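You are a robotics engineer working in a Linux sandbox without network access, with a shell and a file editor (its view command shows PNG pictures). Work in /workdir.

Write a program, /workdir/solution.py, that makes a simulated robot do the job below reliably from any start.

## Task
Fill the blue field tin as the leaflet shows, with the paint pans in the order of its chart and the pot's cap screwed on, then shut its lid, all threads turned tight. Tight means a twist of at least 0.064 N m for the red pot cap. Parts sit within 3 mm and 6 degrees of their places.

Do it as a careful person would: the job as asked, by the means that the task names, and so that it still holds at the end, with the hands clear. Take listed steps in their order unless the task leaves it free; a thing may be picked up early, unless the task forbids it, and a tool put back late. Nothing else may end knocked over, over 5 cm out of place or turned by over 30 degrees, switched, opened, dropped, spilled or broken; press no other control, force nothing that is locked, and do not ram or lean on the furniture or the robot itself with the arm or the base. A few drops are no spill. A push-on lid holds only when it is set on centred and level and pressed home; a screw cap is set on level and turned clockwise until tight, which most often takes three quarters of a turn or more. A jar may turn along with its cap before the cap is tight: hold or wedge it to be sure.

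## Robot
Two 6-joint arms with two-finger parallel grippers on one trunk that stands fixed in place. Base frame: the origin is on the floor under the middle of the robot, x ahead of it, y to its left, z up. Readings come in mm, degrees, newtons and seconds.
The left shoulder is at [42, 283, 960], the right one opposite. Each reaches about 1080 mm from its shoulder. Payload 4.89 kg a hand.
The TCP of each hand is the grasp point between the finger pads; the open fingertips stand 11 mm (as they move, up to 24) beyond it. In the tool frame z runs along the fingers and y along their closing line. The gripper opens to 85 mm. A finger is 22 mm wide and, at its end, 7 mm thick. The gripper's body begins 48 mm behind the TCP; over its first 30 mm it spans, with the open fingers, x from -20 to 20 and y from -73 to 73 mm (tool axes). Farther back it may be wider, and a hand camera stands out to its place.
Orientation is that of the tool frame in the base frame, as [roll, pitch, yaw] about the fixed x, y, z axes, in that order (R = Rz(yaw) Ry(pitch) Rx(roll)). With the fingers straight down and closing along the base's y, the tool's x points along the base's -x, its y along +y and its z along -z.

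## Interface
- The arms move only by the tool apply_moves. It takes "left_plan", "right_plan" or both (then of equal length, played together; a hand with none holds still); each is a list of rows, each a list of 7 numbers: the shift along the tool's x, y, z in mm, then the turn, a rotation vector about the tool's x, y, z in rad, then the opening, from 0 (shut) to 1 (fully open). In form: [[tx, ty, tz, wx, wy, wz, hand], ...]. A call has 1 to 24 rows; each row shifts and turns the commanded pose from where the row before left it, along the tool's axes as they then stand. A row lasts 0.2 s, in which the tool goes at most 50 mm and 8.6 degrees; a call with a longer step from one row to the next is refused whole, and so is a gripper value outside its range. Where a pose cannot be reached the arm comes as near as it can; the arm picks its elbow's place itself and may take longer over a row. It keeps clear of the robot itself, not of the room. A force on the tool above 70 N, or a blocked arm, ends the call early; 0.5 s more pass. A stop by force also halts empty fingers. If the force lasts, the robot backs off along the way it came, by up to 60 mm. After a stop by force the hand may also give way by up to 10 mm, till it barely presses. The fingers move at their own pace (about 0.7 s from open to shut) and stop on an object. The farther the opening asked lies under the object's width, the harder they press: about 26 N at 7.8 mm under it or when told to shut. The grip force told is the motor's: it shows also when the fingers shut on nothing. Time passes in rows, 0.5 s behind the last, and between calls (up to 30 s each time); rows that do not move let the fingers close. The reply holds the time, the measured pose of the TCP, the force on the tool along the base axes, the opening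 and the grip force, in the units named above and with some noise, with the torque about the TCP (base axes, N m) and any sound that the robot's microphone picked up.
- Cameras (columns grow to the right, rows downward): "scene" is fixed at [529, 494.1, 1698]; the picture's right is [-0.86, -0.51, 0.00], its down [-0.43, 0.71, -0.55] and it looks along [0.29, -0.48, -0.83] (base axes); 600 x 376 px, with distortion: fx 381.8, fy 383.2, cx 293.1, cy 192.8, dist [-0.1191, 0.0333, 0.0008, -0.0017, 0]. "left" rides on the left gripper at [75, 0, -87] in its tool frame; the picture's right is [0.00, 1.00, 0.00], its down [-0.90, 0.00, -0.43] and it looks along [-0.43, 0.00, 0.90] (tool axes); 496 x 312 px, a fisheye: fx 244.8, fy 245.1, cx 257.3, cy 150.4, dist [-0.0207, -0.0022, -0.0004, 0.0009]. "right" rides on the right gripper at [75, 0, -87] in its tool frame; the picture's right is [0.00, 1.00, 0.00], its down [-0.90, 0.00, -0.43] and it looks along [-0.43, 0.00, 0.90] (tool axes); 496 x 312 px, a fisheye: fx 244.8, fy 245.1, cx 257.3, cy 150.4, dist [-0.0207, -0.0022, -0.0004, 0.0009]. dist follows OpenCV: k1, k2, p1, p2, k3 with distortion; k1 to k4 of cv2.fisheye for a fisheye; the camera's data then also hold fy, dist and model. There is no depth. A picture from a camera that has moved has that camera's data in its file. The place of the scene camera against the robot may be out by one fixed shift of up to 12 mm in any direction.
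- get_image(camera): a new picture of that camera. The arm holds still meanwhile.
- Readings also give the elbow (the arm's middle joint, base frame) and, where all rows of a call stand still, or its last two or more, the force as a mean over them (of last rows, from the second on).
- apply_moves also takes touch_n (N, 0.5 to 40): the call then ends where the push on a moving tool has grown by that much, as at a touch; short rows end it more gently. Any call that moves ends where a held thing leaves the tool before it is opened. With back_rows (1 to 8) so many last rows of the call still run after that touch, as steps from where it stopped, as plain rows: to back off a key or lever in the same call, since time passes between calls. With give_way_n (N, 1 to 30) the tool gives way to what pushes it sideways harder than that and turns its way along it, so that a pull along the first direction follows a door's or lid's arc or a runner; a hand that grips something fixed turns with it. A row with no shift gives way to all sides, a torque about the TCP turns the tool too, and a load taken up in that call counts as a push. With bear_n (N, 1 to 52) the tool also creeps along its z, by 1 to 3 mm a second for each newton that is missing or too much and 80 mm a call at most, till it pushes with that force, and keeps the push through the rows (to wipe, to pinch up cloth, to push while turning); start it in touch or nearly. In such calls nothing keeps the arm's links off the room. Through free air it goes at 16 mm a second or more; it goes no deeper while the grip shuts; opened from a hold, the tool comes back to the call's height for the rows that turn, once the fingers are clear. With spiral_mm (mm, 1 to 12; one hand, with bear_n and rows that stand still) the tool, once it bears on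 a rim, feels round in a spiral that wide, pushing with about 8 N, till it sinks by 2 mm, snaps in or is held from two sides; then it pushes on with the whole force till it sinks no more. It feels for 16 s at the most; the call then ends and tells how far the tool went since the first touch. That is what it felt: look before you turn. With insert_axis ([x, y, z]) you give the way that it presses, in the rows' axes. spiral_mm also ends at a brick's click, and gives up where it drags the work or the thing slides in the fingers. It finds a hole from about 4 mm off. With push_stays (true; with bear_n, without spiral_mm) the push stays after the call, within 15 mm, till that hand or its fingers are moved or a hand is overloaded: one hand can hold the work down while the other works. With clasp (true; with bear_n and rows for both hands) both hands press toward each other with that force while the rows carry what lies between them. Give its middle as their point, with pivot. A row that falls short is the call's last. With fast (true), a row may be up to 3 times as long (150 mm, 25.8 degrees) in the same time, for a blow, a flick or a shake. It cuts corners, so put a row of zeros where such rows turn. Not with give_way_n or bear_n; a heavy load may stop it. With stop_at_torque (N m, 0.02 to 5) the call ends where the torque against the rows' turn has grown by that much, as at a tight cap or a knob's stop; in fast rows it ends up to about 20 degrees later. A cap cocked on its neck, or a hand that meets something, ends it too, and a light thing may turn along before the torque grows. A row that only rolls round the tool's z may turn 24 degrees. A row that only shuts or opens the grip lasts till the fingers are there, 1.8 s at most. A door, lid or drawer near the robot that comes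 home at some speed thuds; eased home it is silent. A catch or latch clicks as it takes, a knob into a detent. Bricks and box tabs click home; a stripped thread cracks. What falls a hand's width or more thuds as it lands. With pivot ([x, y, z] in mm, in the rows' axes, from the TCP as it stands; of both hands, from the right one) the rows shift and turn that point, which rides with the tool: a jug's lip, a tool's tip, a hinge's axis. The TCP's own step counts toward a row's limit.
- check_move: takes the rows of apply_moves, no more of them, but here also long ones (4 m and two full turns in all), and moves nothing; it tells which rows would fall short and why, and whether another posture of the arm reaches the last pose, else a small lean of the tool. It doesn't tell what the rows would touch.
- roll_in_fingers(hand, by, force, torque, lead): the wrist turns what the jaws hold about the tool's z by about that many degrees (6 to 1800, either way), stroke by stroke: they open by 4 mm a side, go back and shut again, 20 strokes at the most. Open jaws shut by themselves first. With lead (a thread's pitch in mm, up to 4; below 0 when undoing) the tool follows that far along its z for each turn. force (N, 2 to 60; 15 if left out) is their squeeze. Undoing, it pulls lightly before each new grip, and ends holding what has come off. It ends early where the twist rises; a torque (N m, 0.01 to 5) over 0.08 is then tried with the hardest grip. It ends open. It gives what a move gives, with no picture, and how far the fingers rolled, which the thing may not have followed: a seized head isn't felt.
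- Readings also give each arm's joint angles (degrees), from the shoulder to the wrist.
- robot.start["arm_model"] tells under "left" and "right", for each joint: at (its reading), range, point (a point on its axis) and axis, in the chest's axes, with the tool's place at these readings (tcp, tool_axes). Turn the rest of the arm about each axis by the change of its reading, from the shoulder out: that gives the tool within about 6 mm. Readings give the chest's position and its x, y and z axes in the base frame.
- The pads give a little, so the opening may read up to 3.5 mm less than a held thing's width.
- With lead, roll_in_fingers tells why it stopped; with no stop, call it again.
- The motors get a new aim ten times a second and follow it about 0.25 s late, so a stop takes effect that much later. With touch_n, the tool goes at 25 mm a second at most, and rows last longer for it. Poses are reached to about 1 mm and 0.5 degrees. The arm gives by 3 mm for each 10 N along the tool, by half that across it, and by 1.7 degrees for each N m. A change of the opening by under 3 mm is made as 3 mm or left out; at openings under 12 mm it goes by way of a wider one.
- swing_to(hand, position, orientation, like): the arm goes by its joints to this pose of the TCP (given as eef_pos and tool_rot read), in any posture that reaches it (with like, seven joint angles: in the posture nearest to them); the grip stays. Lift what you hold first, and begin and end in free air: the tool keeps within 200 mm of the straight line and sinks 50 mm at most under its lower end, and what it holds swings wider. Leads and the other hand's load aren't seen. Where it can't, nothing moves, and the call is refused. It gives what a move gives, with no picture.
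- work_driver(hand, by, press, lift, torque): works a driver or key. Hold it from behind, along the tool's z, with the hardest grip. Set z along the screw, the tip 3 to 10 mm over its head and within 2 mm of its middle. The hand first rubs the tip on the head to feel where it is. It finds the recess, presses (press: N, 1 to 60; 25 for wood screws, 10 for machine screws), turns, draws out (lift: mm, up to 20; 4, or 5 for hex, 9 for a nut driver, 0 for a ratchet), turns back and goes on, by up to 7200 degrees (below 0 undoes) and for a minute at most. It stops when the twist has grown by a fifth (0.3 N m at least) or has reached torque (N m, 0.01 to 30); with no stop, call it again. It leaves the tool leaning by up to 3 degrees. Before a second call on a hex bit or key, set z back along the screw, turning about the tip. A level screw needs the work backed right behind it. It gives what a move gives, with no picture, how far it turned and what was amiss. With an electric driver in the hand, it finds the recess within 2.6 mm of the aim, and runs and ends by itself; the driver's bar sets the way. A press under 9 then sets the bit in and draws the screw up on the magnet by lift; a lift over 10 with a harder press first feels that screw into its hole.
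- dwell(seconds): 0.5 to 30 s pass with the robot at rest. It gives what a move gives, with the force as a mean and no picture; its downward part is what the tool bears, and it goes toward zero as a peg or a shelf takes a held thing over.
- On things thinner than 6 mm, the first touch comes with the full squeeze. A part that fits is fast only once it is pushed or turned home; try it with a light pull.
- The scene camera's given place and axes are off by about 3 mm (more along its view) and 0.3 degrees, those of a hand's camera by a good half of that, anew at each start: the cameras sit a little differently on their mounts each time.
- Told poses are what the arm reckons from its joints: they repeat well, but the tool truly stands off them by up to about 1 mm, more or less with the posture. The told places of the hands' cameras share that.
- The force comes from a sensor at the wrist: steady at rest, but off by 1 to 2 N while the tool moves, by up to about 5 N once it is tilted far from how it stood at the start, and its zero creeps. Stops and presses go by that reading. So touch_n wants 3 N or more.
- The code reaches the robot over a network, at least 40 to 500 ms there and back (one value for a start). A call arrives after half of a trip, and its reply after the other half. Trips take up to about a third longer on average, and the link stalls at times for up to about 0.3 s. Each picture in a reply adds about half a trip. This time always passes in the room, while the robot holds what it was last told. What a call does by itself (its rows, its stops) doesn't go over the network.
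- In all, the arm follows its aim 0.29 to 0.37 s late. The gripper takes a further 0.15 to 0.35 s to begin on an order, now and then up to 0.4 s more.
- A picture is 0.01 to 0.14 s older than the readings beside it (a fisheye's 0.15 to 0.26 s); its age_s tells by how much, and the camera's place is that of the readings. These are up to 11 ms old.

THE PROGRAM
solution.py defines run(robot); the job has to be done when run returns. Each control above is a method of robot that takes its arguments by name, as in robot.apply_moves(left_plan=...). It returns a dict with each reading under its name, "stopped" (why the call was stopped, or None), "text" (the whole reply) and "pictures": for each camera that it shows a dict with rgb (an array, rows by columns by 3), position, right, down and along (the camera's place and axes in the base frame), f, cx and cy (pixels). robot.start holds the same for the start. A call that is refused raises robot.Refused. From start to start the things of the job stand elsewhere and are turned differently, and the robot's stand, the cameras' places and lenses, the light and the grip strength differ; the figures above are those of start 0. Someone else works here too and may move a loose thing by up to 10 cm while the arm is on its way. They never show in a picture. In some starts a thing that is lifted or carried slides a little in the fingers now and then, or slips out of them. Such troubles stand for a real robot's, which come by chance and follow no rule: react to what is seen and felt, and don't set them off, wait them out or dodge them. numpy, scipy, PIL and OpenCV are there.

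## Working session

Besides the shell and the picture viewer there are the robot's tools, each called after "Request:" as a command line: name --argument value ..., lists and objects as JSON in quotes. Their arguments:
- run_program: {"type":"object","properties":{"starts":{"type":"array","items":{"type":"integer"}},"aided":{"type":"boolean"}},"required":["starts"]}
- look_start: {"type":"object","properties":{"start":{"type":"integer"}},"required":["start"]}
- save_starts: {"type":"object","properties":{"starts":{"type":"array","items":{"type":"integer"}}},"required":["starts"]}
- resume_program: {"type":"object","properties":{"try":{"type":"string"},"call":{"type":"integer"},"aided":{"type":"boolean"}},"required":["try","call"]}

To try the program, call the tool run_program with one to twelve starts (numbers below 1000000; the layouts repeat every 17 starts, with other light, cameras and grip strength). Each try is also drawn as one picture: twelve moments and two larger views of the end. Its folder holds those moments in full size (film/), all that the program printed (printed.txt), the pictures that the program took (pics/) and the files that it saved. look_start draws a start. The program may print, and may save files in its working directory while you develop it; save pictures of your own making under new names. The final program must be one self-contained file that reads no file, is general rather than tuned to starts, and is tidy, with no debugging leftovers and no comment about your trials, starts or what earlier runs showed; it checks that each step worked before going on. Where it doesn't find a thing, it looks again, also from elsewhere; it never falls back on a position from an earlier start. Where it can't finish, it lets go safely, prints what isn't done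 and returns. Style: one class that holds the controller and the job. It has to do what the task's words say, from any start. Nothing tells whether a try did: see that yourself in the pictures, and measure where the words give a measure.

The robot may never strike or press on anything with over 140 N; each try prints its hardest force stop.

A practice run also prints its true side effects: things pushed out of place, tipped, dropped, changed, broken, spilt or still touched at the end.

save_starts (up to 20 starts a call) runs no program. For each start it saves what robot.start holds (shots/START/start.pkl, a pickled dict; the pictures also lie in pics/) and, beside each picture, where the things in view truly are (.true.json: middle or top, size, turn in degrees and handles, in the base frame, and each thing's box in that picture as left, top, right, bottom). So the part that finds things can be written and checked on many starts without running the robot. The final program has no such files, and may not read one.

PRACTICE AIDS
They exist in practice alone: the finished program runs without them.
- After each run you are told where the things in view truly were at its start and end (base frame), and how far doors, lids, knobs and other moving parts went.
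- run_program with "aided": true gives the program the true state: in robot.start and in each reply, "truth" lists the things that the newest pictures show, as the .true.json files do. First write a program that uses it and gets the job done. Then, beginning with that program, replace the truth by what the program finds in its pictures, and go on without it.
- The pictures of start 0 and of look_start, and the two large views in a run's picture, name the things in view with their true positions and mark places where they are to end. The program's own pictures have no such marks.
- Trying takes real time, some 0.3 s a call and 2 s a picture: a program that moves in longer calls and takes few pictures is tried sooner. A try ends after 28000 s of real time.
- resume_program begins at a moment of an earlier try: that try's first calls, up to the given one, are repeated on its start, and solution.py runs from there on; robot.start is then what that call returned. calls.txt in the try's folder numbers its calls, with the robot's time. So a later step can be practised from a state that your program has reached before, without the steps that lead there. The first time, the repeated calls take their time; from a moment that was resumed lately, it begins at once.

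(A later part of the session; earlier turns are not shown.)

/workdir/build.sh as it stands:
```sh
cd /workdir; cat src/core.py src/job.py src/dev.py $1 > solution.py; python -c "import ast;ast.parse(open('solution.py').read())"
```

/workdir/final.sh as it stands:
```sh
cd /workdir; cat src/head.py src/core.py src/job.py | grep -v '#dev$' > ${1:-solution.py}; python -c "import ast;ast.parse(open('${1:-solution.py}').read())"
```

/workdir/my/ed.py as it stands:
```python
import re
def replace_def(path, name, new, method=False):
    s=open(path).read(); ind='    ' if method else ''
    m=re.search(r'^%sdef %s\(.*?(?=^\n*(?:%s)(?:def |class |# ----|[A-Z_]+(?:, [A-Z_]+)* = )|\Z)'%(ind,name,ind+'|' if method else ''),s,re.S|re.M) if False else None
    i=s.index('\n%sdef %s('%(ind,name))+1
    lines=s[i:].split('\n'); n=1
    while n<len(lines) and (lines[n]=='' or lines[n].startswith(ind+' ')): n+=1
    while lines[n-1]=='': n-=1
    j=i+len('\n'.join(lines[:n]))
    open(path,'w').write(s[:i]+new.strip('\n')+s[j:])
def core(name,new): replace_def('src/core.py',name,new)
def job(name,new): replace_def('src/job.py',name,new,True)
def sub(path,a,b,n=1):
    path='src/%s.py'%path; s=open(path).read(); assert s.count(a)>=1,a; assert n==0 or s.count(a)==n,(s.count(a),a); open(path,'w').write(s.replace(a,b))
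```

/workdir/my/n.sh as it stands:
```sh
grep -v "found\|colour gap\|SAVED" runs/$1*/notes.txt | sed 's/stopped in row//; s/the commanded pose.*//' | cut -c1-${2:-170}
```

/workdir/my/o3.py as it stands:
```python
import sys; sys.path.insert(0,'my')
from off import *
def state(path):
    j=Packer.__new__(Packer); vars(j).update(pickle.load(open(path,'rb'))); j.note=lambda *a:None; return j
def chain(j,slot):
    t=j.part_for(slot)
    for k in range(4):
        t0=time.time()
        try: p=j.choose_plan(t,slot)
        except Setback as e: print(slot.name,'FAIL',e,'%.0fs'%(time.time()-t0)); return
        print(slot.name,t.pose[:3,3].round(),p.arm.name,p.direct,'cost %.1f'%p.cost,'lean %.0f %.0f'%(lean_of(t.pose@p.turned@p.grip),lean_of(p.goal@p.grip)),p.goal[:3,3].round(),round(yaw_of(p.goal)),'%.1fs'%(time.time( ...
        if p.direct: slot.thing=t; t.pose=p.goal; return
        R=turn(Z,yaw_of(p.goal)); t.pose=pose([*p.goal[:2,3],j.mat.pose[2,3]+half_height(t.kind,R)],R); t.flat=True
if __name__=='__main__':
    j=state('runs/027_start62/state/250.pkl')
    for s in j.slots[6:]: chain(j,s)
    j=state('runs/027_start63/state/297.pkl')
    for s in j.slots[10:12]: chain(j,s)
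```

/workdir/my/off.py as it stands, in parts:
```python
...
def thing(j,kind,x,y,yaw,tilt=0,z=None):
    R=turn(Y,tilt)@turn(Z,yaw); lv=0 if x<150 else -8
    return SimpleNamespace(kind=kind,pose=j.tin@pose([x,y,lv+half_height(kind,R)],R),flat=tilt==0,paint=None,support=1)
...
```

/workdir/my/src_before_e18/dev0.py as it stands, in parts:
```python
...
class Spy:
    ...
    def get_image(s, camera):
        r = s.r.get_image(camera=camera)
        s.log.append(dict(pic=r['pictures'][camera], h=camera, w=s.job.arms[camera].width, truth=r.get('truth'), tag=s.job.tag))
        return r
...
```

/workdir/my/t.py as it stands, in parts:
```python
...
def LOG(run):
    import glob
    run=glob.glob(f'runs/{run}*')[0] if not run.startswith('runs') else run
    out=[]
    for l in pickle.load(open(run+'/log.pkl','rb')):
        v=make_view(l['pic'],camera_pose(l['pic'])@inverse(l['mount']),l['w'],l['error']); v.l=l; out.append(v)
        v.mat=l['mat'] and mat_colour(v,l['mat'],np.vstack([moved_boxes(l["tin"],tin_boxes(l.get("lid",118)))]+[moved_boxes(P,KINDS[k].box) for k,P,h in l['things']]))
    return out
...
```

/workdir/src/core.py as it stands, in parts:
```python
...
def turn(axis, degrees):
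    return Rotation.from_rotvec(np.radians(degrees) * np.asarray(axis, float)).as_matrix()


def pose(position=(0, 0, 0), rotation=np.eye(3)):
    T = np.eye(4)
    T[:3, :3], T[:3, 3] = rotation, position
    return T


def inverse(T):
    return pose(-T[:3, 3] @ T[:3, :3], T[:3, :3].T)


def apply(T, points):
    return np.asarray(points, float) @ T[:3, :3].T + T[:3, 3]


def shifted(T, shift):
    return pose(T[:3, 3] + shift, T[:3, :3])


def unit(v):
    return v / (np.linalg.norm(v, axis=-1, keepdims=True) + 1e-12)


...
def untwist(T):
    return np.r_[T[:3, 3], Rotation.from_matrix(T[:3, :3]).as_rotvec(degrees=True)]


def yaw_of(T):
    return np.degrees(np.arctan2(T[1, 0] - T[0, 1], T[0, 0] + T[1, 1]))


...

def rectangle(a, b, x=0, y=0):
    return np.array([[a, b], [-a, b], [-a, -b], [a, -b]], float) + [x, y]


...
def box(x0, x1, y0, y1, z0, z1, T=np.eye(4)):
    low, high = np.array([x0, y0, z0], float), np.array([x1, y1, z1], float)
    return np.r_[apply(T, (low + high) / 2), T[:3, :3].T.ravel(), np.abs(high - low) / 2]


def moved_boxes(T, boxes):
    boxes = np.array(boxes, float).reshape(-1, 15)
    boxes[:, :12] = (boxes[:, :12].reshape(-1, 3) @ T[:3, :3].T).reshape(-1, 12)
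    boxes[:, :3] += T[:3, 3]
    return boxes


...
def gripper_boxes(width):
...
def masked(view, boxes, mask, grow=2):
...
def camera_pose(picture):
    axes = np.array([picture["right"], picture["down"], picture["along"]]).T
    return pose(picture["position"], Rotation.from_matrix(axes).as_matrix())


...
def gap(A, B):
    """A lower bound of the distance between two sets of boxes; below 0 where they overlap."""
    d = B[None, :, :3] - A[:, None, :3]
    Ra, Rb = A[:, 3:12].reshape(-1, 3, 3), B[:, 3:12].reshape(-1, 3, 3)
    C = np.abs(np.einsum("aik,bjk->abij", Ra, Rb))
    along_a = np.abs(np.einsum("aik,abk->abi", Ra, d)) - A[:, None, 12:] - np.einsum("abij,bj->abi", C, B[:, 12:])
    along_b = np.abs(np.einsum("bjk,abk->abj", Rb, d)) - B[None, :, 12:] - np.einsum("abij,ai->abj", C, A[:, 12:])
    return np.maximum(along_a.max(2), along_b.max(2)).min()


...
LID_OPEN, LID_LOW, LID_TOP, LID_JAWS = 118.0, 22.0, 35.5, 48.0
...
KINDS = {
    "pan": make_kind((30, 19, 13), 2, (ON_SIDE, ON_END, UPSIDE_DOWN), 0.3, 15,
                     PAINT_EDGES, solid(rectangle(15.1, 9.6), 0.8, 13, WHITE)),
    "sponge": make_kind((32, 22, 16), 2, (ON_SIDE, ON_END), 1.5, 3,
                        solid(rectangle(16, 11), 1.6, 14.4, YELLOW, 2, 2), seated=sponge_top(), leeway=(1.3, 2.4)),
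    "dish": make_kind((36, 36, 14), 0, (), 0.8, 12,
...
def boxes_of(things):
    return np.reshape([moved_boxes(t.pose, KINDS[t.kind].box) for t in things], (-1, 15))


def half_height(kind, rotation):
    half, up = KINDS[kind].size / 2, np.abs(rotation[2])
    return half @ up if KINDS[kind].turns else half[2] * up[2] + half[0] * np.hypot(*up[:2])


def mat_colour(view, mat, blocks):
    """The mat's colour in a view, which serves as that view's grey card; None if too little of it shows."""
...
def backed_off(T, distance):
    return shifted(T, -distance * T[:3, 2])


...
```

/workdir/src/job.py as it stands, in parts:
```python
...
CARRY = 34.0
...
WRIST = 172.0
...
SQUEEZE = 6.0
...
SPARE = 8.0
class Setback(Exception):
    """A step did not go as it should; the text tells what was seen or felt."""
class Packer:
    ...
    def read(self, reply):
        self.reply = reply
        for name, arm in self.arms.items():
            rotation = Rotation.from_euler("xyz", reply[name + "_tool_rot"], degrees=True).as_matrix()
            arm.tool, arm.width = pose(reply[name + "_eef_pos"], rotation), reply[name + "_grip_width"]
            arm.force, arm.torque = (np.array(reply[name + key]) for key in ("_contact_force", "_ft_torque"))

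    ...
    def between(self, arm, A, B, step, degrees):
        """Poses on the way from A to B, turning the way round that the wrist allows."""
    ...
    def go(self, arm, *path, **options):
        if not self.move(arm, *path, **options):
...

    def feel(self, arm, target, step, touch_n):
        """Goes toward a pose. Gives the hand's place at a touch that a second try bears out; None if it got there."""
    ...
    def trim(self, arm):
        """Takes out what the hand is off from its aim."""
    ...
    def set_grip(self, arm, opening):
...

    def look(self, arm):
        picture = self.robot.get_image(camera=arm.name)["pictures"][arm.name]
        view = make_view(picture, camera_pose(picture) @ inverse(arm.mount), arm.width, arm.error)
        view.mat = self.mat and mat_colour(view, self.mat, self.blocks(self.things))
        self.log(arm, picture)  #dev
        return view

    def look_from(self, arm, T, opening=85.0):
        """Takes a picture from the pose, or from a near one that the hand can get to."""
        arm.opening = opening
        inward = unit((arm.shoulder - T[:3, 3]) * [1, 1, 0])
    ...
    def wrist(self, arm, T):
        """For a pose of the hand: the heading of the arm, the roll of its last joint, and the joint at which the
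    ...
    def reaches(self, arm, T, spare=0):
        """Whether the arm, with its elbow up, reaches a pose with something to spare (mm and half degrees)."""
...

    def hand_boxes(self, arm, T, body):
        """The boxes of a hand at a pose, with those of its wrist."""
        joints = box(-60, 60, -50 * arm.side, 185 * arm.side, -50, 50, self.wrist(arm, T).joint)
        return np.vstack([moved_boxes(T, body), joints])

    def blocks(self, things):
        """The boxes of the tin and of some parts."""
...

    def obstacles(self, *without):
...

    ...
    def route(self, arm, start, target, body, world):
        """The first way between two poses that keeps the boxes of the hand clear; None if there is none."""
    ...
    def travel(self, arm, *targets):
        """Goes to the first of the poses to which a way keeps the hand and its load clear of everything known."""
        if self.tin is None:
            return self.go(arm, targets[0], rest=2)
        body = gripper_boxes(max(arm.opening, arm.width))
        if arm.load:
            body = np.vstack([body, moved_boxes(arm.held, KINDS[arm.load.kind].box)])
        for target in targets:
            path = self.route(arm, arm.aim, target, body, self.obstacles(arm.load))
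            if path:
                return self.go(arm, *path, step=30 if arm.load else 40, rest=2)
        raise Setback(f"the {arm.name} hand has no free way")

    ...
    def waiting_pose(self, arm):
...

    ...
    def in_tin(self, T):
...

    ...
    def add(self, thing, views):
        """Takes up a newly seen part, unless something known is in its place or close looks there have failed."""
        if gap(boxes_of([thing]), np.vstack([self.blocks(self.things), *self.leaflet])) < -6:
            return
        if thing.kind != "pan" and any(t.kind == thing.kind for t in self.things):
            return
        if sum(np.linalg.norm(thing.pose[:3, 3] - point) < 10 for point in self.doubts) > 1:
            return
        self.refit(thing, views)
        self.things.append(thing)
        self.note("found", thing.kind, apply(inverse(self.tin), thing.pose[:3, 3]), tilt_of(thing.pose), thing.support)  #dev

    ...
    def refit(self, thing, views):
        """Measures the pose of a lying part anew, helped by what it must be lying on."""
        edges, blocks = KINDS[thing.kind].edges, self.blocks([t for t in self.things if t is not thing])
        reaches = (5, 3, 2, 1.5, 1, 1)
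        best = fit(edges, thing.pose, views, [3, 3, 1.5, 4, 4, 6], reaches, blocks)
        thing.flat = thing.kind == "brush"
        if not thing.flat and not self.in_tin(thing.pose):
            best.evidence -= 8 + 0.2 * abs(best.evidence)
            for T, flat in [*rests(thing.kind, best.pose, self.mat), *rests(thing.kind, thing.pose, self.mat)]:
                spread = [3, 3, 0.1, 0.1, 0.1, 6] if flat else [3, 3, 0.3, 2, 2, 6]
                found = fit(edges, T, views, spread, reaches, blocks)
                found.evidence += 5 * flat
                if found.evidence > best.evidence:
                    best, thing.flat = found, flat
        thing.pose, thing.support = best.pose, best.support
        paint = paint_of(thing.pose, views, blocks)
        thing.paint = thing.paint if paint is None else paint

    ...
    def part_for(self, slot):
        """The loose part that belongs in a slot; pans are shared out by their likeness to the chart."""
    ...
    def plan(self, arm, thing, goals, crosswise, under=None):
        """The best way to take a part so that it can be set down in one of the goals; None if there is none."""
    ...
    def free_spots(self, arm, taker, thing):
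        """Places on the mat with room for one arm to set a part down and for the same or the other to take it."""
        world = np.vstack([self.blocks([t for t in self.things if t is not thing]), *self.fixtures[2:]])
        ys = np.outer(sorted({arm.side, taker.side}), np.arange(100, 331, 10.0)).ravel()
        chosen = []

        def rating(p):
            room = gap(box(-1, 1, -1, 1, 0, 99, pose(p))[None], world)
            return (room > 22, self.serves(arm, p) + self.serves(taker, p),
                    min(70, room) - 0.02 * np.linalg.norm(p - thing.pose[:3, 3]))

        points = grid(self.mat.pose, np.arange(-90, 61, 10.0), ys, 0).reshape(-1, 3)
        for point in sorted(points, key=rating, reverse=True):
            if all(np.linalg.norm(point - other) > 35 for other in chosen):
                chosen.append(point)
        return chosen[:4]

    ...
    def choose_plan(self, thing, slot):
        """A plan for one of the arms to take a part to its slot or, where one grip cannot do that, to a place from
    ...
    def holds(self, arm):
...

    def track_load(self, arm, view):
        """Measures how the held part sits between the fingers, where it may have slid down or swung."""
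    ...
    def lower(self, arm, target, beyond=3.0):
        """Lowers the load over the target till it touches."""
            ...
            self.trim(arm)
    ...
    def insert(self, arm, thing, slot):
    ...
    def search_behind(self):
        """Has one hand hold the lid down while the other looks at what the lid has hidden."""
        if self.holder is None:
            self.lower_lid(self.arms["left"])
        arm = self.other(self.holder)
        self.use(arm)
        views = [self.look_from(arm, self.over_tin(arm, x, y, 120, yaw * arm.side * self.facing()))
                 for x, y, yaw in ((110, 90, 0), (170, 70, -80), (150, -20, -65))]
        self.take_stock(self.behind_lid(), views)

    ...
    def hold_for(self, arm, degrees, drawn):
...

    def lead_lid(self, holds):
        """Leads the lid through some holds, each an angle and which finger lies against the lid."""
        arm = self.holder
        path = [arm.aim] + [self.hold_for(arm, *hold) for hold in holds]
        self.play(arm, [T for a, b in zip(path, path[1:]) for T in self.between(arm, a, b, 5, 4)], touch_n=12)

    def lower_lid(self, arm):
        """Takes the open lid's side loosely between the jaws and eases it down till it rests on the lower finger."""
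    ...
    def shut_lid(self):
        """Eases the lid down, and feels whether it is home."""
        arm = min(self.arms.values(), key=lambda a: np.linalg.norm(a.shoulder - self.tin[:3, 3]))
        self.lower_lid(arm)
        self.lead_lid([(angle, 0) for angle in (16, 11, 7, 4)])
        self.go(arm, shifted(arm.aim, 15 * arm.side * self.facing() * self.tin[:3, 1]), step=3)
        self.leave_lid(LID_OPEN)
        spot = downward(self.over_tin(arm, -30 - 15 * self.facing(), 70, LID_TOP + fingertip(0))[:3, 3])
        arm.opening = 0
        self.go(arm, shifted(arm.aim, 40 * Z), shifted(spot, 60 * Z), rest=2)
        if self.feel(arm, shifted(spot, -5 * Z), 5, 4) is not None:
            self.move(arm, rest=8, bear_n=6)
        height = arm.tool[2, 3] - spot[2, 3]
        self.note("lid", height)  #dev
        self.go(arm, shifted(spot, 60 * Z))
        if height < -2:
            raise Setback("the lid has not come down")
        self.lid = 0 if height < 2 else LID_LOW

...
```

```bash
cd /workdir; cp -r src my/src_before_e19; grep -n "told\|make_view\|\.mount" src/*.py; python - <<'E'
import cv2
a=cv2.imread('runs/031_start117/pics/000_scene.png'); cv2.imwrite('pics/s117.png',cv2.resize(a,None,fx=2,fy=2,interpolation=cv2.INTER_CUBIC))
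E
sh my/n.sh 031_start117 150 | grep -n -B8 -A8 "left the tool" | head -60
```

```text
src/core.py:237:def make_view(picture, tool, width, error=np.eye(4)):
src/core.py:239:    told = camera_pose(picture)
src/core.py:242:        rgb=rgb, image=np.dstack([smooth, smooth.min(2)]), told=told, camera=told, tool=tool,
src/core.py:245:    view.camera = tool @ error @ inverse(tool) @ told
src/core.py:340:            view.camera = view.tool @ error @ inverse(view.tool) @ view.told
src/dev.py:9:    LOG.append(dict(pic=picture, h=arm.name, w=arm.width, error=arm.error, mount=arm.mount, call=CALLS[0], truth=self.robot.truth, tin=self.tin, held=arm.held if arm.load else None,
src/job.py:29:            arm.mount = inverse(arm.tool) @ camera_pose(robot.start["pictures"][arm.name])
src/job.py:112:        view = make_view(picture, camera_pose(picture) @ inverse(arm.mount), arm.width, arm.error)
src/job0.py:17:            arm.mount = inverse(arm.tool) @ camera_pose(robot.start["pictures"][arm.name])
src/job0.py:42:        arm.tool = camera_pose(picture) @ inverse(arm.mount)
src/job0.py:43:        return make_view(picture, arm.tool, arm.width, arm.error)
86- 233   477 p61  held 0.76 [-0.1 -0.  -0.1 -0.  -0.6  0.2]
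87- 233   477 p61  tin 0.85 [-0.3  1.3 -0.1]
88- 239   488 p61  pressed [ 0.8 -0.7  3.9] [ 1.2 -1.  -1.4] [-1.2  0.1 13.3] [-9. 14.  1.] 90.19
89- 245   500 p63  tin 0.82 [ 0.1  0.2 -0.1]
90- 245   500 p63  check paint pan 7 0.90 [-0.2  0.4  0.5 -0.   0.   0.2]
91- 245   500 p63  PLAN paint pan 8 right True 0.60 flat [  0.    0.   -0.  -28.8] [ -0.  -0.   0. -90.] 44.00 [ 0.   0.  23.3]
92- 248   509 p64  close look 0.90 flat 0.00 [ 0.6 -1.2 -0.   0.   0.   0.3]
93- 253   517 p64  gripped 29.90 13.90 [ 0.1 -0.6  0.4 -0.4 -0.  -0.5]
94: 254      REPLY right joints allow a turn about the tool's z of: [140.0, -200.0] |  5 (right hand): the held thing left the tool; 
95: 254   519 p64  SETBACK the right hand did not get through:  5 (right hand): the held thing left the tool; 
96- 255      REPLY right joints allow a turn about the tool's z of: [140.0, -200.0] | heard: thud
97- 257   524 p65  tin 0.89 [ 0.1 -1.3 -0. ]
98- 272   558 p72  tin 0.85 [-0.1  1.2 -0. ]
99- 272   558 p72  new spot None
100- 274   562 p73  tin 0.91 [0.2 0.  0. ]
101- 282   581 p77  tin 0.92 [-0.1 -0.1 -0. ]
102- 307   658 p84  tin 0.91 [-0.  -0.1  0. ]
103- 310   667 p85  tin 0.90 [-0.3 -1.5 -0. ]
--
118- 399   901 p120 tin 0.79 [ 0.3  0.2 -0.1]
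119- 403   910 p120 pressed [0.6 0.3 0.3] [ 1.1  0.3 -1.2] [-1.1  2.8 13.6] [8. 8. 1.] -90.35
120- 409   919 p122 tin 0.80 [-0.  -0.6  0.1]
121- 409   919 p122 check paint pan 9 0.84 [-0.   0.1  0.7  0.   0.  -0.2]
122- 409   919 p122 PLAN paint pan 10 right True 0.58 flat [  0.    0.   -0.  -25.1] [-0.  -0.   0.  89.9] 44.00 [ 0.   0.  23.3]
123- 412   927 p123 close look 0.89 flat 0.00 [ 0.4  0.  -0.  -0.   0.   1.1]
124- 416   935 p123 gripped 29.90 14.80 [-0.3  0.   0.2 -0.1 -0.  -0.2]
125- 418   937 p124 held 0.92 [-0.4 -0.  -0.2 -0.1 -0.4  0.4]
126: 419      REPLY right joints allow a turn about the tool's z of: [110.0, -230.0] |  5 (right hand): the held thing left the tool; 
127: 419   940 p124 SETBACK the right hand did not get through:  5 (right hand): the held thing left the tool; 
128- 422   945 p125 tin 0.87 [-0.1 -1.1 -0. ]
129- 432   964 p130 PLAN paint pan 10 right True 0.63 flat [  0.   -0.    0.  -36.1] [-0.  -0.   0.  89.9] 44.00 [ 0.   0.  23.3]
130- 434   972 p131 close look 0.90 flat 0.00 [ 0.3 -0.2 -0.   0.   0.  -0. ]
131- 439   981 p131 gripped 29.90 13.30 [-0.1  0.2 -0.4 -0.4  0.1 -0.1]
132- 441   983 p132 held 0.93 [ 0.   0.  -0.3  0.  -1.4 -0.2]
133- 443   987 p133 held 0.64 [ 0.1  0.  -0.1 -0.  -0.1 -0. ]
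134- 443   987 p133 tin 0.88 [0.1 0.3 0. ]
135- 448   998 p133 pressed [0.2 0.2 0.4] [ 0.   0.8 -1.7] [-3.5 -2.  14.5] [-6. 14. -2.] -90.26
```

View /workdir/pics/s117.png

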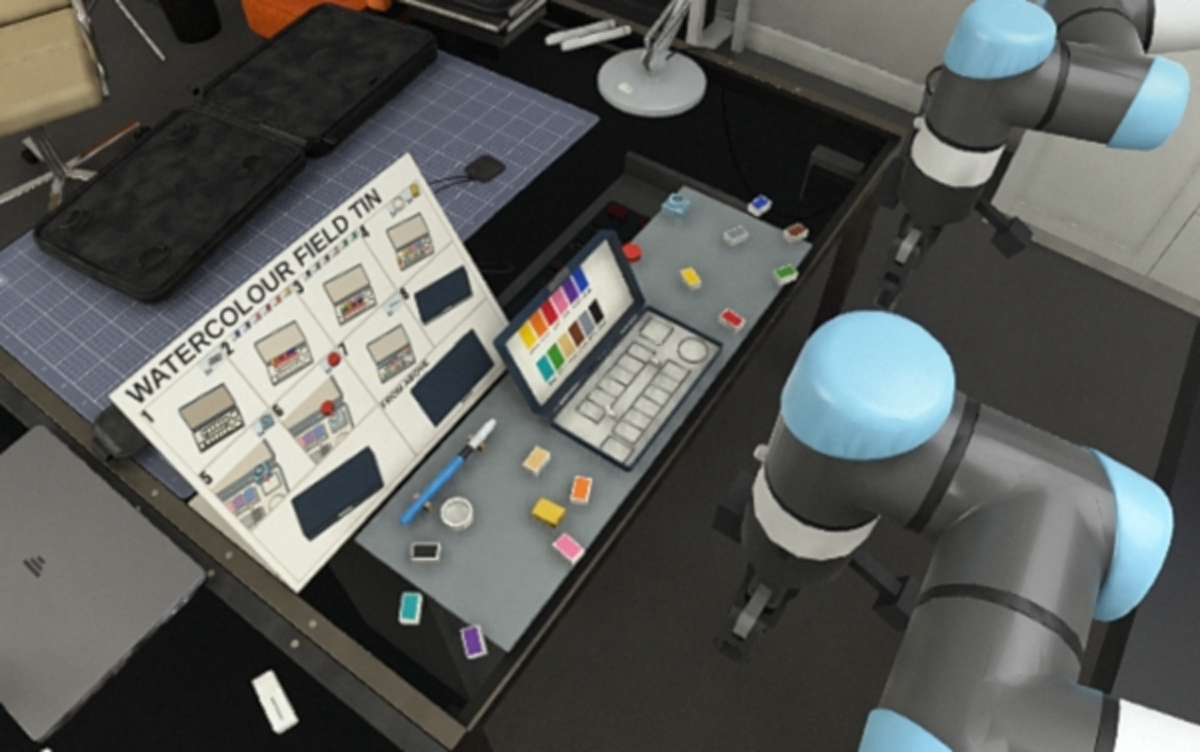

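```bash
cd /workdir; cat > my/e19.py <<'E'
import sys; sys.path.insert(0,'my')
from ed import *
core('make_view','''
def make_view(picture, tool, mount, width, error):
    """A picture with what is needed to measure in it. `error` is how far the camera sits off its told mount."""
    rgb = np.asarray(picture["rgb"])
    smooth = cv2.GaussianBlur(rgb.astype(np.float32), (0, 0), 0.6)
    view = SimpleNamespace(
        image=np.dstack([smooth, smooth.min(2)]), tool=tool, mount=mount, camera=tool @ error @ mount,
        dist=np.array(picture["dist"]), focal=np.array([picture["f"], picture["fy"]]),
        centre=np.array([picture["cx"], picture["cy"]]))
    rows, columns = np.indices(rgb.shape[:2])
    view.frame = (np.hypot(columns - view.centre[0], rows - view.centre[1]) < view.focal[0]).astype(np.float32)
    view.frame[rows > view.centre[1] + 0.54 * view.focal[1]] = 0
    view.frame[:3] = view.frame[-3:] = view.frame[:, :3] = view.frame[:, -3:] = 0
    view.mask = masked(view, moved_boxes(tool, gripper_boxes(width)[:8]), view.frame)
    return view
''')
sub('core','view.camera = view.tool @ error @ inverse(view.tool) @ view.told','view.camera = view.tool @ error @ view.mount')
job('look','''
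    def look(self, arm):
        """Takes a picture. Its place is tied to the hand's own reading, by which the hand is steered."""
        picture = self.robot.get_image(camera=arm.name)["pictures"][arm.name]
        tool = pose(arm.tool[:3, 3], (camera_pose(picture) @ inverse(arm.mount))[:3, :3])
        view = make_view(picture, tool, arm.mount, arm.width, arm.error)
        view.mat = self.mat and mat_colour(view, self.mat, self.blocks(self.things))
        self.log(arm, picture)  #dev
        return view
''')
sub('dev','mount=arm.mount,','mount=arm.mount, tool=arm.tool,')
E
python my/e19.py; grep -n "view\.rgb\|view\.frame\|\.rgb\b" src/core.py src/job.py
python - <<'E'
s=open('/workdir/my/t.py').read()
s=s.replace("v=make_view(l['pic'],camera_pose(l['pic'])@inverse(l['mount']),l['w'],l['error']); v.l=l;","T=camera_pose(l['pic'])@inverse(l['mount']); T[:3,3]=l.get('tool',T)[:3,3]; v=make_view(l['pic'],T,l['mount'],l['w'],l['error']); v.rgb=np.asarray(l['pic']['rgb']); v.l=l;")
open('/workdir/my/t.py','w').write(s)
E
sh build.sh; cat > my/o9.py <<'E'
import sys; sys.path.insert(0,'my')
from o3 import *
import glob
for r in sorted(glob.glob('runs/02[79]*')+glob.glob('runs/031*')):
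    S=sorted(glob.glob(r+'/state/*.pkl'),key=lambda p:int(p.split('/')[-1][:-4]))
    if not S: continue
    a,b=state(S[0]),state(S[-1]); print(r[5:], int(r.split('start')[1])%17, a.tin[:2,3].round(),round(yaw_of(a.tin)),'->',b.tin[:2,3].round(),round(yaw_of(b.tin)),'mat',a.mat.pose[:2,3].round(),a.mat.half.round(), [x.shoulder.round().tolist() for x in a.arms.values()][0])
E
python my/o9.py
```

```text
src/core.py:246:    view.frame = (np.hypot(columns - view.centre[0], rows - view.centre[1]) < view.focal[0]).astype(np.float32)
src/core.py:247:    view.frame[rows > view.centre[1] + 0.54 * view.focal[1]] = 0
src/core.py:248:    view.frame[:3] = view.frame[-3:] = view.frame[:, :3] = view.frame[:, -3:] = 0
src/core.py:249:    view.mask = masked(view, moved_boxes(tool, gripper_boxes(width)[:8]), view.frame)
027_start56 5 [788.  93.] 0 -> [791.  92.] 0 mat [827.  94.] [113. 369.] [60.0, 420.0, 960.0]
027_start61 10 [ 737. -106.] 0 -> [ 740. -103.] 0 mat [ 776. -106.] [113. 371.] [60.0, 420.0, 960.0]
027_start62 11 [862. -15.] 179 -> [869. -13.] 179 mat [826.  -4.] [111. 369.] [60.0, 420.0, 960.0]
027_start63 12 [788.  93.] 0 -> [793.  81.] 1 mat [827.  94.] [112. 369.] [60.0, 420.0, 960.0]
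027_start64 13 [687. -56.] 0 -> [695. -59.] 0 mat [727. -55.] [112. 369.] [60.0, 420.0, 960.0]
027_start65 14 [638.  -5.] 0 -> [643. -10.] 1 mat [678.  -5.] [114. 371.] [60.0, 420.0, 960.0]
027_start66 15 [787.  46.] 0 -> [791.  43.] 0 mat [828.  45.] [114. 370.] [60.0, 420.0, 960.0]
027_start67 16 [ 687. -106.] 0 -> [ 688. -103.] 0 mat [ 728. -105.] [114. 372.] [60.0, 420.0, 960.0]
027_start69 1 [788.  -5.] 0 -> [793.  -7.] 0 mat [827.  -6.] [112. 369.] [60.0, 420.0, 960.0]
027_start70 2 [736. -55.] 0 -> [739. -52.] 0 mat [776. -54.] [113. 370.] [60.0, 420.0, 960.0]
029_start68 0 [788. -56.] 0 -> [791. -57.] 0 mat [827. -55.] [113. 370.] [60.0, 420.0, 960.0]
029_start71 3 [788.  45.] 0 -> [791.  42.] 0 mat [827.  45.] [112. 369.] [60.0, 420.0, 960.0]
029_start73 5 [787.  97.] 0 -> [788. 101.] 0 mat [826.  96.] [112. 370.] [60.0, 420.0, 960.0]
029_start75 7 [ 787. -105.] 0 -> [ 792. -107.] 0 mat [ 828. -105.] [113. 371.] [60.0, 420.0, 960.0]
029_start76 8 [688.  -3.] 0 -> [695.  -5.] 0 mat [728.  -4.] [115. 371.] [60.0, 420.0, 960.0]
029_start77 9 [ 737. -105.] 0 -> [ 742. -108.] 0 mat [ 778. -106.] [114. 371.] [60.0, 420.0, 960.0]
029_start79 11 [864. -16.] 179 -> [855. -21.] -179 mat [827.  -6.] [113. 370.] [60.0, 420.0, 960.0]
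029_start80 12 [788.  95.] 0 -> [793.  94.] 0 mat [827.  95.] [112. 370.] [60.0, 420.0, 960.0]
029_start82 14 [635.  -5.] 0 -> [635.  -8.] 1 mat [677.  -6.] [114. 372.] [60.0, 420.0, 960.0]
029_start96 11 [864. -15.] 179 -> [869. -19.] 178 mat [827.  -5.] [113. 369.] [60.0, 420.0, 960.0]
031_start103 1 [822. -65.] 7 -> [824. -60.] 7 mat [826.  -4.] [112. 370.] [60.0, 420.0, 960.0]
031_start104 2 [737. -54.] 0 -> [744. -54.] 0 mat [778. -54.] [114. 371.] [60.0, 420.0, 960.0]
031_start105 3 [786.  44.] 0 -> [793.  47.] 0 mat [826.  45.] [112. 370.] [60.0, 420.0, 960.0]
031_start106 4 [737. -55.] 0 -> [740. -57.] 0 mat [777. -56.] [113. 371.] [60.0, 420.0, 960.0]
031_start108 6 [737.  45.] 0 -> [745.  51.] 0 mat [777.  45.] [112. 370.] [60.0, 420.0, 960.0]
031_start110 8 [686.  -5.] 0 -> [686.  -6.] 0 mat [726.  -5.] [113. 370.] [60.0, 420.0, 960.0]
031_start112 10 [ 737. -106.] 0 -> [ 739. -104.] 0 mat [ 777. -105.] [113. 371.] [60.0, 420.0, 960.0]
031_start113 11 [805.  -4.] -178 -> [817.  -1.] 179 mat [828.  -5.] [114. 371.] [60.0, 420.0, 960.0]
031_start115 13 [687. -55.] 0 -> [689. -51.] 0 mat [726. -54.] [113. 371.] [60.0, 420.0, 960.0]
031_start117 15 [787.  44.] 0 -> [787.  45.] 0 mat [826.  45.] [112. 371.] [60.0, 420.0, 960.0]
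031_start118 16 [ 688. -105.] 0 -> [ 691. -107.] 0 mat [ 727. -106.] [113. 370.] [60.0, 420.0, 960.0]
031_start130 11 [864. -15.] 179 -> [868. -13.] 179 mat [827.  -5.] [113. 371.] [60.0, 420.0, 960.0]
```

```bash
cd /workdir; cat > my/o10.py <<'E'
import sys; sys.path.insert(0,'my')
from o3 import *
j=state('runs/031_start103/state/574.pkl')
def spare(a,T):
    w=j.wrist(a,T); return min(812-np.linalg.norm(np.cross(w.joint[:3,3]-a.shoulder,w.joint[:3,1])),2*(WRIST-abs(w.roll)))
for yaw in (0,15,-15,180,195,165):
    print('yaw',yaw,' y=',list(range(-200,201,50)))
    for x in (560,640,740,790,830,870,900,950):
        row=[]
        for y in range(-200,201,50):
            j.tin=pose([x,y,758],turn(Z,yaw)); c=[]
            for a in j.arms.values():
                c.append(min([spare(a,backed_off(j.hold_for(a,LID_OPEN,.5),55))]+[spare(a,j.hold_for(a,d,.5)) for d in (118,100,80,60,40,22,4)]))
            row.append('%4d/%-4d'%tuple(c))
        print(x,' '.join(row))
E
python my/o10.py
```

```text
yaw 0  y= [-200, -150, -100, -50, 0, 50, 100, 150, 200]
560   48/166    61/153    76/139    91/124   108/108   124/92    139/76    153/61    166/48  
640   53/159    65/147    78/134    92/121   106/106   121/92    134/78    147/65    159/53  
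740   58/89     69/100    81/108    93/112   105/105   112/93    108/81    100/69     89/58  
790   14/41     31/51     45/58     55/62     62/62     62/55     58/45     51/31     41/14  
830  -23/2      -7/12      5/19     16/22     22/22     22/16     19/5      12/-7      2/-23 
870  -61/-36   -46/-26   -33/-20   -23/-17   -17/-17   -17/-23   -20/-33   -26/-46   -35/-61 
900  -90/-65   -75/-56   -63/-50   -53/-47   -47/-47   -47/-53   -50/-62   -56/-75   -65/-90 
950 -138/-114 -124/-105 -112/-99  -103/-97   -97/-97   -97/-103  -99/-112 -105/-124 -113/-138
yaw 15  y= [-200, -150, -100, -50, 0, 50, 100, 150, 200]
560    7/170    19/179    32/169    48/157    65/145    84/132   102/119   120/106   137/93  
640   11/93     22/101    34/106    48/109    63/108    79/104    95/96    111/85    126/68  
740   16/-3     25/3      36/8      48/10     61/9      74/5      88/-1    102/-11   115/-24 
790   17/-52    27/-45    37/-41    48/-39    60/-40    72/-44    85/-50    98/-60   110/-72 
830   19/-91    28/-85    37/-81    48/-79    59/-80    71/-83    83/-90    95/-99   106/-110
870   16/-131   28/-124   38/-120   48/-119   59/-119   70/-123   75/-129   73/-138   67/-149
900  -12/-160    4/-154   19/-150   30/-148   38/-149   43/-153   45/-159   42/-167   37/-178
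950  -60/-209  -43/-203  -30/-200  -19/-198  -11/-199   -7/-202   -5/-208   -7/-216  -12/-227
yaw -15  y= [-200, -150, -100, -50, 0, 50, 100, 150, 200]
560   93/137   106/120   119/102   132/84    145/65    157/48    169/33    179/19    170/7   
640   68/126    85/111    96/95    104/79    108/63    109/48    106/34    101/22     93/11  
740  -25/115   -11/102    -1/88      5/74      9/61     10/48      8/36      3/25     -3/16  
790  -72/110   -60/98    -50/85    -44/72    -40/60    -39/48    -41/37    -45/27    -52/17  
830 -111/106   -99/95    -90/83    -83/71    -80/59    -79/48    -81/37    -85/28    -91/19  
870 -149/67   -138/73   -129/75   -123/70   -119/59   -119/48   -120/38   -124/28   -131/16  
900 -178/37   -167/42   -159/45   -153/43   -149/38   -148/30   -150/19   -154/4    -160/-12 
950 -227/-12  -216/-7   -208/-5   -202/-7   -199/-11  -198/-19  -200/-30  -203/-43  -209/-59 
yaw 180  y= [-200, -150, -100, -50, 0, 50, 100, 150, 200]
560  154/-13   134/0     110/14     84/34     57/57     34/83     14/110     0/134   -13/154 
640  146/0     128/12    108/27     86/44     64/64     44/86     27/108    12/128     0/146 
740  139/12    123/24    106/38     88/53     70/70     53/88     38/106    24/123    12/139 
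790   93/18    112/29    105/42     89/57     73/72     57/89     42/105    29/112    18/93  
830   55/22     73/33     88/45     89/59     74/74     59/89     46/88     33/73     22/55  
870   18/25     35/36     48/48     59/61     65/65     61/59     48/48     36/35     25/18  
900  -10/26      5/33     19/37     29/38     35/35     38/29     37/19     33/5      26/-10 
950  -58/-22   -42/-16   -30/-12   -20/-11   -14/-14   -11/-20   -12/-30   -16/-42   -22/-58 
yaw 195  y= [-200, -150, -100, -50, 0, 50, 100, 150, 200]
560  214/-8    200/-13   182/-10   158/1     127/15     90/31     56/49     28/68      7/87  
640  205/-15   192/-13   176/-3    156/7     131/19    104/33     77/49     52/65     31/82  
740  196/-13   185/-5    171/2     154/12    135/23    114/36     93/49     72/62     53/58  
790  159/-10   181/-2    169/5     153/15    136/25    118/36     98/37     79/25     62/10  
830  122/-8    143/0     162/7     153/13    137/11    120/6     102/-1     84/-13    68/-27 
870   85/-36   105/-30   123/-27   137/-26   138/-28   122/-33   105/-41    89/-52    73/-65 
900   57/-66    77/-60    93/-57   107/-56   117/-58   123/-63   107/-70    92/-81    77/-94 
950   10/-116   29/-110   44/-107   57/-106   67/-108   73/-113   76/-120   75/-130   70/-142
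yaw 165  y= [-200, -150, -100, -50, 0, 50, 100, 150, 200]
560   87/7      68/28     49/56     31/90     15/126     1/158   -10/182   -13/200    -8/213 
640   82/31     65/52     49/76     34/104    19/131     7/156    -3/176   -13/192   -15/205 
740   58/53     62/72     49/93     36/114    23/135    12/154     2/171    -5/185   -13/196 
790   10/62     25/79     37/98     36/117    25/136    15/153     5/169    -2/181   -10/159 
830  -27/68    -13/84     -1/102     6/120    11/137    13/153     7/162     0/143    -8/122 
870  -65/73    -52/89    -41/105   -33/122   -28/138   -26/137   -27/123   -30/105   -36/85  
900  -94/77    -81/92    -70/107   -63/123   -58/117   -56/107   -57/93    -60/77    -66/57  
950 -142/70   -130/75   -120/76   -113/73   -108/67   -106/57   -107/44   -110/29   -116/11  
```

```bash
cd /workdir; cat > my/e20.py <<'E'
import sys; sys.path.insert(0,'my')
from ed import *
sub('core','''    view.frame = (np.hypot(columns - view.centre[0], rows - view.centre[1]) < view.focal[0]).astype(np.float32)
    view.frame[rows > view.centre[1] + 0.54 * view.focal[1]] = 0
    view.frame[:3] = view.frame[-3:] = view.frame[:, :3] = view.frame[:, -3:] = 0
    view.mask = masked(view, moved_boxes(tool, gripper_boxes(width)[:8]), view.frame)
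''','''    usable = (np.hypot(columns - view.centre[0], rows - view.centre[1]) < view.focal[0]).astype(np.float32)
    usable[rows > view.centre[1] + 0.54 * view.focal[1]] = 0
    usable[:3] = usable[-3:] = usable[:, :3] = usable[:, -3:] = 0
    view.mask = masked(view, moved_boxes(tool, gripper_boxes(width)[:8]), usable)
''')
# hand and load
sub('job','''        body = gripper_boxes(max(arm.opening, arm.width))
        if arm.load:
            body = np.vstack([body, moved_boxes(arm.held, KINDS[arm.load.kind].box)])
        for target in targets:
            path = self.route(arm, arm.aim, target, body, self.obstacles(arm.load))
''','''        for target in targets:
            path = self.route(arm, arm.aim, target, self.body(arm), self.obstacles(arm.load))
''')
sub('job','''    def hand_boxes(self, arm, T, body):''','''    def body(self, arm):
        """The boxes of the gripper and of its load, in the tool's frame."""
        load = [moved_boxes(arm.held, KINDS[arm.load.kind].box)] if arm.load else []
        return np.vstack([gripper_boxes(max(arm.opening, arm.width)), *load])

    def hand_boxes(self, arm, T, body):''')
# pick: deeper grip on the brush, lift away from the edge
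job('pick','''
    def grip_at(self, arm, thing, plan):
        """Shuts the fingers on a part. Gives the pose of the hand in which the part sits as planned."""
        target = thing.pose @ plan.turned @ plan.grip
        if self.feel(arm, target, 4, 6) is not None:
            raise Setback(f"the fingers meet something on their way to the {thing.kind}")
        self.trim(arm)
        self.set_grip(arm, plan.width - SQUEEZE)
        self.note("gripped", arm.width, self.reply[arm.name + "_grasp_force"], untwist(inverse(target) @ arm.tool))  #dev
        if not (self.holds(arm) and plan.width - SQUEEZE < arm.width < plan.width + 3):
            self.set_grip(arm, plan.opening)
            raise Setback(f"the fingers did not shut well on the {thing.kind}")
        return target

    def pick(self, arm, thing, plan):
        """Grips a part and lifts it. A narrow grip on the round brush is above its middle, and is made anew lower."""
        self.go(arm, backed_off(thing.pose @ plan.turned @ plan.grip, 18))
        target = self.grip_at(arm, thing, plan)
        for _ in range(2):
            if thing.kind == "brush" and arm.width < plan.width - 0.55:
                self.set_grip(arm, plan.opening)
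                thing.pose = shifted(thing.pose, -1.2 * Z)
                target = self.grip_at(arm, thing, plan)
        off = (inverse(arm.tool) @ target)[:3, 3]
        arm.load, arm.held = thing, shifted(inverse(plan.grip), off * [1, 0, 1])
        self.lift(arm, thing)
        self.track_load(arm, self.look(arm))

    def lift(self, arm, thing):
        """Lifts the load to where it is carried. If there is room, it is taken away from the table's edge as well."""
        rise = max(15, self.tin[2, 3] + CARRY + half_height(thing.kind, thing.pose[:3, :3]) - thing.pose[2, 3]) * Z
        from_edge = apply(inverse(self.mat.pose), thing.pose[:3, 3])[0] + self.mat.half[0]
        way = shifted(arm.aim, 15 * Z), shifted(arm.aim, rise + (55 - from_edge) * self.mat.pose[:3, 0])
        inward = from_edge < 35 and all(gap(self.hand_boxes(arm, T, self.body(arm)), self.obstacles(thing)) > 4
                                        for T in self.between(arm, *way, 6, 5))
        self.note("lift", from_edge, inward)  #dev
        self.go(arm, *(way if inward else [shifted(arm.aim, rise)]), step=25 if inward else 15, rest=2)
''')
# parts found inside the tin
sub('job','''        if gap(boxes_of([thing]), np.vstack([self.blocks(self.things), *self.leaflet])) < -6:
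            return
''','''        known = boxes_of(self.things) if self.in_tin(thing.pose) else self.blocks(self.things)
        if gap(boxes_of([thing]), np.vstack([known, *self.leaflet, *self.fixtures[:1]])) < -6:
            return
''')
# the hand for the lid
sub('job','''    def lead_lid(self, holds):''','''    def hand_for_lid(self, arms):
        """The first of the arms that can get to the open lid; the very first if none can."""
        def gets_there(arm):
            hold = self.hold_for(arm, LID_OPEN, 0.5)
            return self.reaches(arm, hold, SPARE) and self.route(
                arm, self.waiting_pose(arm), backed_off(hold, 55), gripper_boxes(LID_JAWS), self.obstacles())

        return next(filter(gets_there, arms), arms[0])

    def lead_lid(self, holds):''')
sub('job','''        arm = min(self.arms.values(), key=lambda a: np.linalg.norm(a.shoulder - self.tin[:3, 3]))
''','''        arm = self.hand_for_lid(sorted(self.arms.values(), key=lambda a: np.linalg.norm(a.shoulder - self.tin[:3, 3])))
''')
sub('job','''            self.lower_lid(self.arms["left"])
''','''            self.lower_lid(self.hand_for_lid(list(self.arms.values())))
''')
E
python my/e20.py; sh build.sh; sh my/n.sh 031_start110 160 | tail -40
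```

```text
 608  1175 p131 PLAN brush left True 2.98 flat [ -0.5  -0.6   0.  -90.1] [ -0.    0.    0.  -89.6] 25.00 [ 0.   0.  23.9]
 611  1185 p132 close look 0.87 flat 0.60 [-0.3  0.6  1.2  0.  -0.4  0.3]
 615  1191 p132 gripped 9.90 16.00 [-0.2  0.6 -0.7 -0.3  0.3  0. ]
 616      REPLY left joints allow a turn about the tool's z of: [90.0, -260.0] |  3 (left hand): the held thing left the tool; 
 616  1192 p132 SETBACK the left hand did not get through:  3 (left hand): the held thing left the tool; 
 619  1199 p133 tin 0.87 [-0.8 -1.4  0.3]
 629  1216 p138 PLAN brush left True 2.94 flat [ -0.2   0.3   0.  -90.2] [ -0.    0.    0.  -89.4] 25.00 [ 0.   0.  23.9]
 631  1230 p139 close look 0.86 flat 0.56 [ 0.   0.3  0.3  0.1 -0.6  0. ]
 634  1234 p139 gripped 9.90 16.70 [ 0.2  1.  -0.5 -0.1 -0.1  0.1]
 636  1236 p140 held 0.82 [ 1.8 -0.2  0.3  0.   0.2 -0.2]
 638  1241 p141 held 0.83 [-0.  -0.   0.2  0.  -0.3  0.1]
 638  1241 p141 tin 0.84 [-0.2  0.2  0.1]
 642  1248 p141 SETBACK the brush has slipped out of the fingers
 648  1261 p143 tin 0.76 [ 0.8  1.2 -0.2]
 648  1261 p143 new spot (([-0.6, 16.4, 16. ]), 179.10791015625, 21.748701095581055)
 653  1272 p145 inside 0.81 144.40 [-0.5  9.9 20.  -4.6 -3.7 89.9] 5.33
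 656  1282 p146 tin 0.86 [-0.7 -0.8  0.2]
 665  1301 p150 tin 0.85 [ 0.4  0.6 -0.2]
 674  1317 p154 tin 0.86 [-0.8 -0.8  0.2]
 693  1378 p158 tin 0.85 [ 0.4 -0.2  0. ]
 698  1388 p160 tin 0.77 [ 0.8  1.  -0.2]
 698  1388 p160 new spot (([-0.5, 17. , 16. ]), 178.05517578125, 21.317378997802734)
 703  1399 p162 inside 0.81 145.29 [-0.4 10.  19.9 -2.3 -1.5 89.9] 2.47
 706  1410 p163 tin 0.85 [-0.8 -1.   0.1]
 717  1436 p168 tin 0.83 [ 0.7  0.5 -0.1]
 729  1456 p174 tin 0.77 [-0.3  0.5 -0.1]
 729  1456 p174 new spot (([-0.9, 18. , 16. ]), 175.85035705566406, 20.335935592651367)
 734  1467 p176 inside 0.83 154.13 [-0.1  9.9 20.1  0.4  1.3 89.9] 1.21
 737  1477 p177 tin 0.86 [-0.3 -0.9  0.2]
 748  1502 p182 tin 0.84 [ 0.2  0.8 -0.1]
 759  1523 p187 tin 0.86 [-0.5 -0.9  0.2]
 784  1596 p194 tin 0.86 [ 0.5  0.  -0. ]
 786  1598 p195 tin 0.86 [-0.2 -0.  -0. ]
 795  1617 p199 tin 0.85 [ 0.7  0.4 -0.2]
 803  1628 p203 tin 0.84 [-0.5  0.1  0. ]
 814  1650 p208 tin 0.85 [-0.8 -0.9  0.1]
 824  1672 p213 tin 0.86 [ 0.6  0.5 -0. ]
 849  1745 p220 tin 0.86 [ 0.4 -0.3 -0.1]
 851  1747 p221 tin 0.86 [-0.   0.1 -0. ]
 862  1772 p226 tin 0.84 [-0.4  0.6 -0.1]
```

```bash
cd /workdir; cat > my/e21.py <<'E'
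import sys; sys.path.insert(0,'my')
from ed import *
sub('job','np.vstack([known, *self.leaflet, *self.fixtures[:1]])','np.vstack([known, *self.leaflet])')
sub('core','return np.maximum(along_a.max(2), along_b.max(2)).min()','return np.maximum(along_a.max(2), along_b.max(2)).min(initial=np.inf)')
sub('core','''def rectangle(a, b''','''def unrolled(T):
    """The pose turned about its x axis till its y axis is level."""
    across = unit(np.cross(Z, T[:3, 0]))
    return pose(T[:3, 3], np.c_[T[:3, 0], across, np.cross(T[:3, 0], across)])


def rectangle(a, b''')
sub('job','''        thing.flat = thing.kind == "brush"
        if not thing.flat and not self.in_tin(thing.pose):
''','''        thing.flat = thing.kind == "brush"
        if thing.kind == "brush":
            best.pose = unrolled(best.pose)
        elif not self.in_tin(thing.pose):
''')
E
python my/e21.py; sh build.sh; cat > my/o11.py <<'E'
import sys; sys.path.insert(0,'my')
from o3 import *
print(gap(KINDS['pan'].box[None], boxes_of([])))
j=state('runs/031_start103/state/574.pkl')
print(j.hand_for_lid(sorted(j.arms.values(), key=lambda a: np.linalg.norm(a.shoulder - j.tin[:3, 3]))).name)
import glob
for r in ('031_start104','031_start105','031_start130','031_start118'):
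    S=sorted(glob.glob('runs/'+r+'/state/*.pkl'),key=lambda p:int(p.split('/')[-1][:-4])); j=state(S[-1])
    print(r,j.hand_for_lid(sorted(j.arms.values(), key=lambda a: np.linalg.norm(a.shoulder - j.tin[:3, 3]))).name, j.hand_for_lid(list(j.arms.values())).name)
# lift dry run
for r in ('031_start117','031_start104','031_start130'):
    S=sorted(glob.glob('runs/'+r+'/state/*.pkl'),key=lambda p:int(p.split('/')[-1][:-4])); j=state(S[0])
    j.go=lambda arm,*p,**k: print('   ',[ (T[:3,3]-arm.aim[:3,3]).round().tolist() for T in p])
    for s in j.slots[1:]:
        t=j.part_for(s)
        if t is None: continue
        fe=apply(inverse(j.mat.pose), t.pose[:3, 3])[0] + j.mat.half[0]
        if fe>35: continue
        p=j.choose_plan(t,s); a=p.arm; a.aim=a.tool=t.pose@p.turned@p.grip; a.width=p.width; a.opening=p.width-6; a.load=t; a.held=inverse(p.grip); print(r,s.name,round(fe),end=''); j.lift(a,t); a.load=None
E
python my/o11.py
```

```text
inf
left
031_start104 right left
031_start105 left left
031_start130 right left
031_start118 right left
031_start117 paint pan 3 25    [[0.0, 0.0, 15.0], [30.0, 0.0, 34.0]]
031_start117 paint pan 4 14    [[0.0, 0.0, 15.0], [41.0, 0.0, 34.0]]
031_start117 paint pan 5 35    [[0.0, 0.0, 15.0], [20.0, 0.0, 41.0]]
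031_start117 paint pan 8 4    [[0.0, 0.0, 15.0], [51.0, 0.0, 34.0]]
031_start117 paint pan 10 29    [[0.0, 0.0, 15.0], [26.0, 0.0, 34.0]]
031_start104 paint pan 2 7    [[0.0, 0.0, 15.0], [48.0, 0.0, 34.0]]
031_start104 paint pan 6 10    [[0.0, 0.0, 15.0], [45.0, 0.0, 34.0]]
031_start104 paint pan 12 23    [[0.0, 0.0, 15.0], [32.0, 0.0, 34.0]]
031_start130 paint pan 2 9    [[0.0, 0.0, 15.0], [46.0, 0.0, 35.0]]
031_start130 paint pan 3 16    [[0.0, 0.0, 34.0]]
031_start130 paint pan 4 9    [[0.0, 0.0, 15.0], [45.0, 0.0, 35.0]]
031_start130 paint pan 7 23    [[0.0, 0.0, 15.0], [32.0, 0.0, 43.0]]
031_start130 paint pan 11 5    [[0.0, 0.0, 15.0], [50.0, 0.0, 42.0]]
```

```bash
cd /workdir; sed -i 's/np.arange(-90, 61, 10.0)/np.arange(-70, 61, 10.0)/' src/job.py; sh build.sh; sh final.sh /tmp/f.py; awk 'length>120' /tmp/f.py | wc -l
```

```text
0
```

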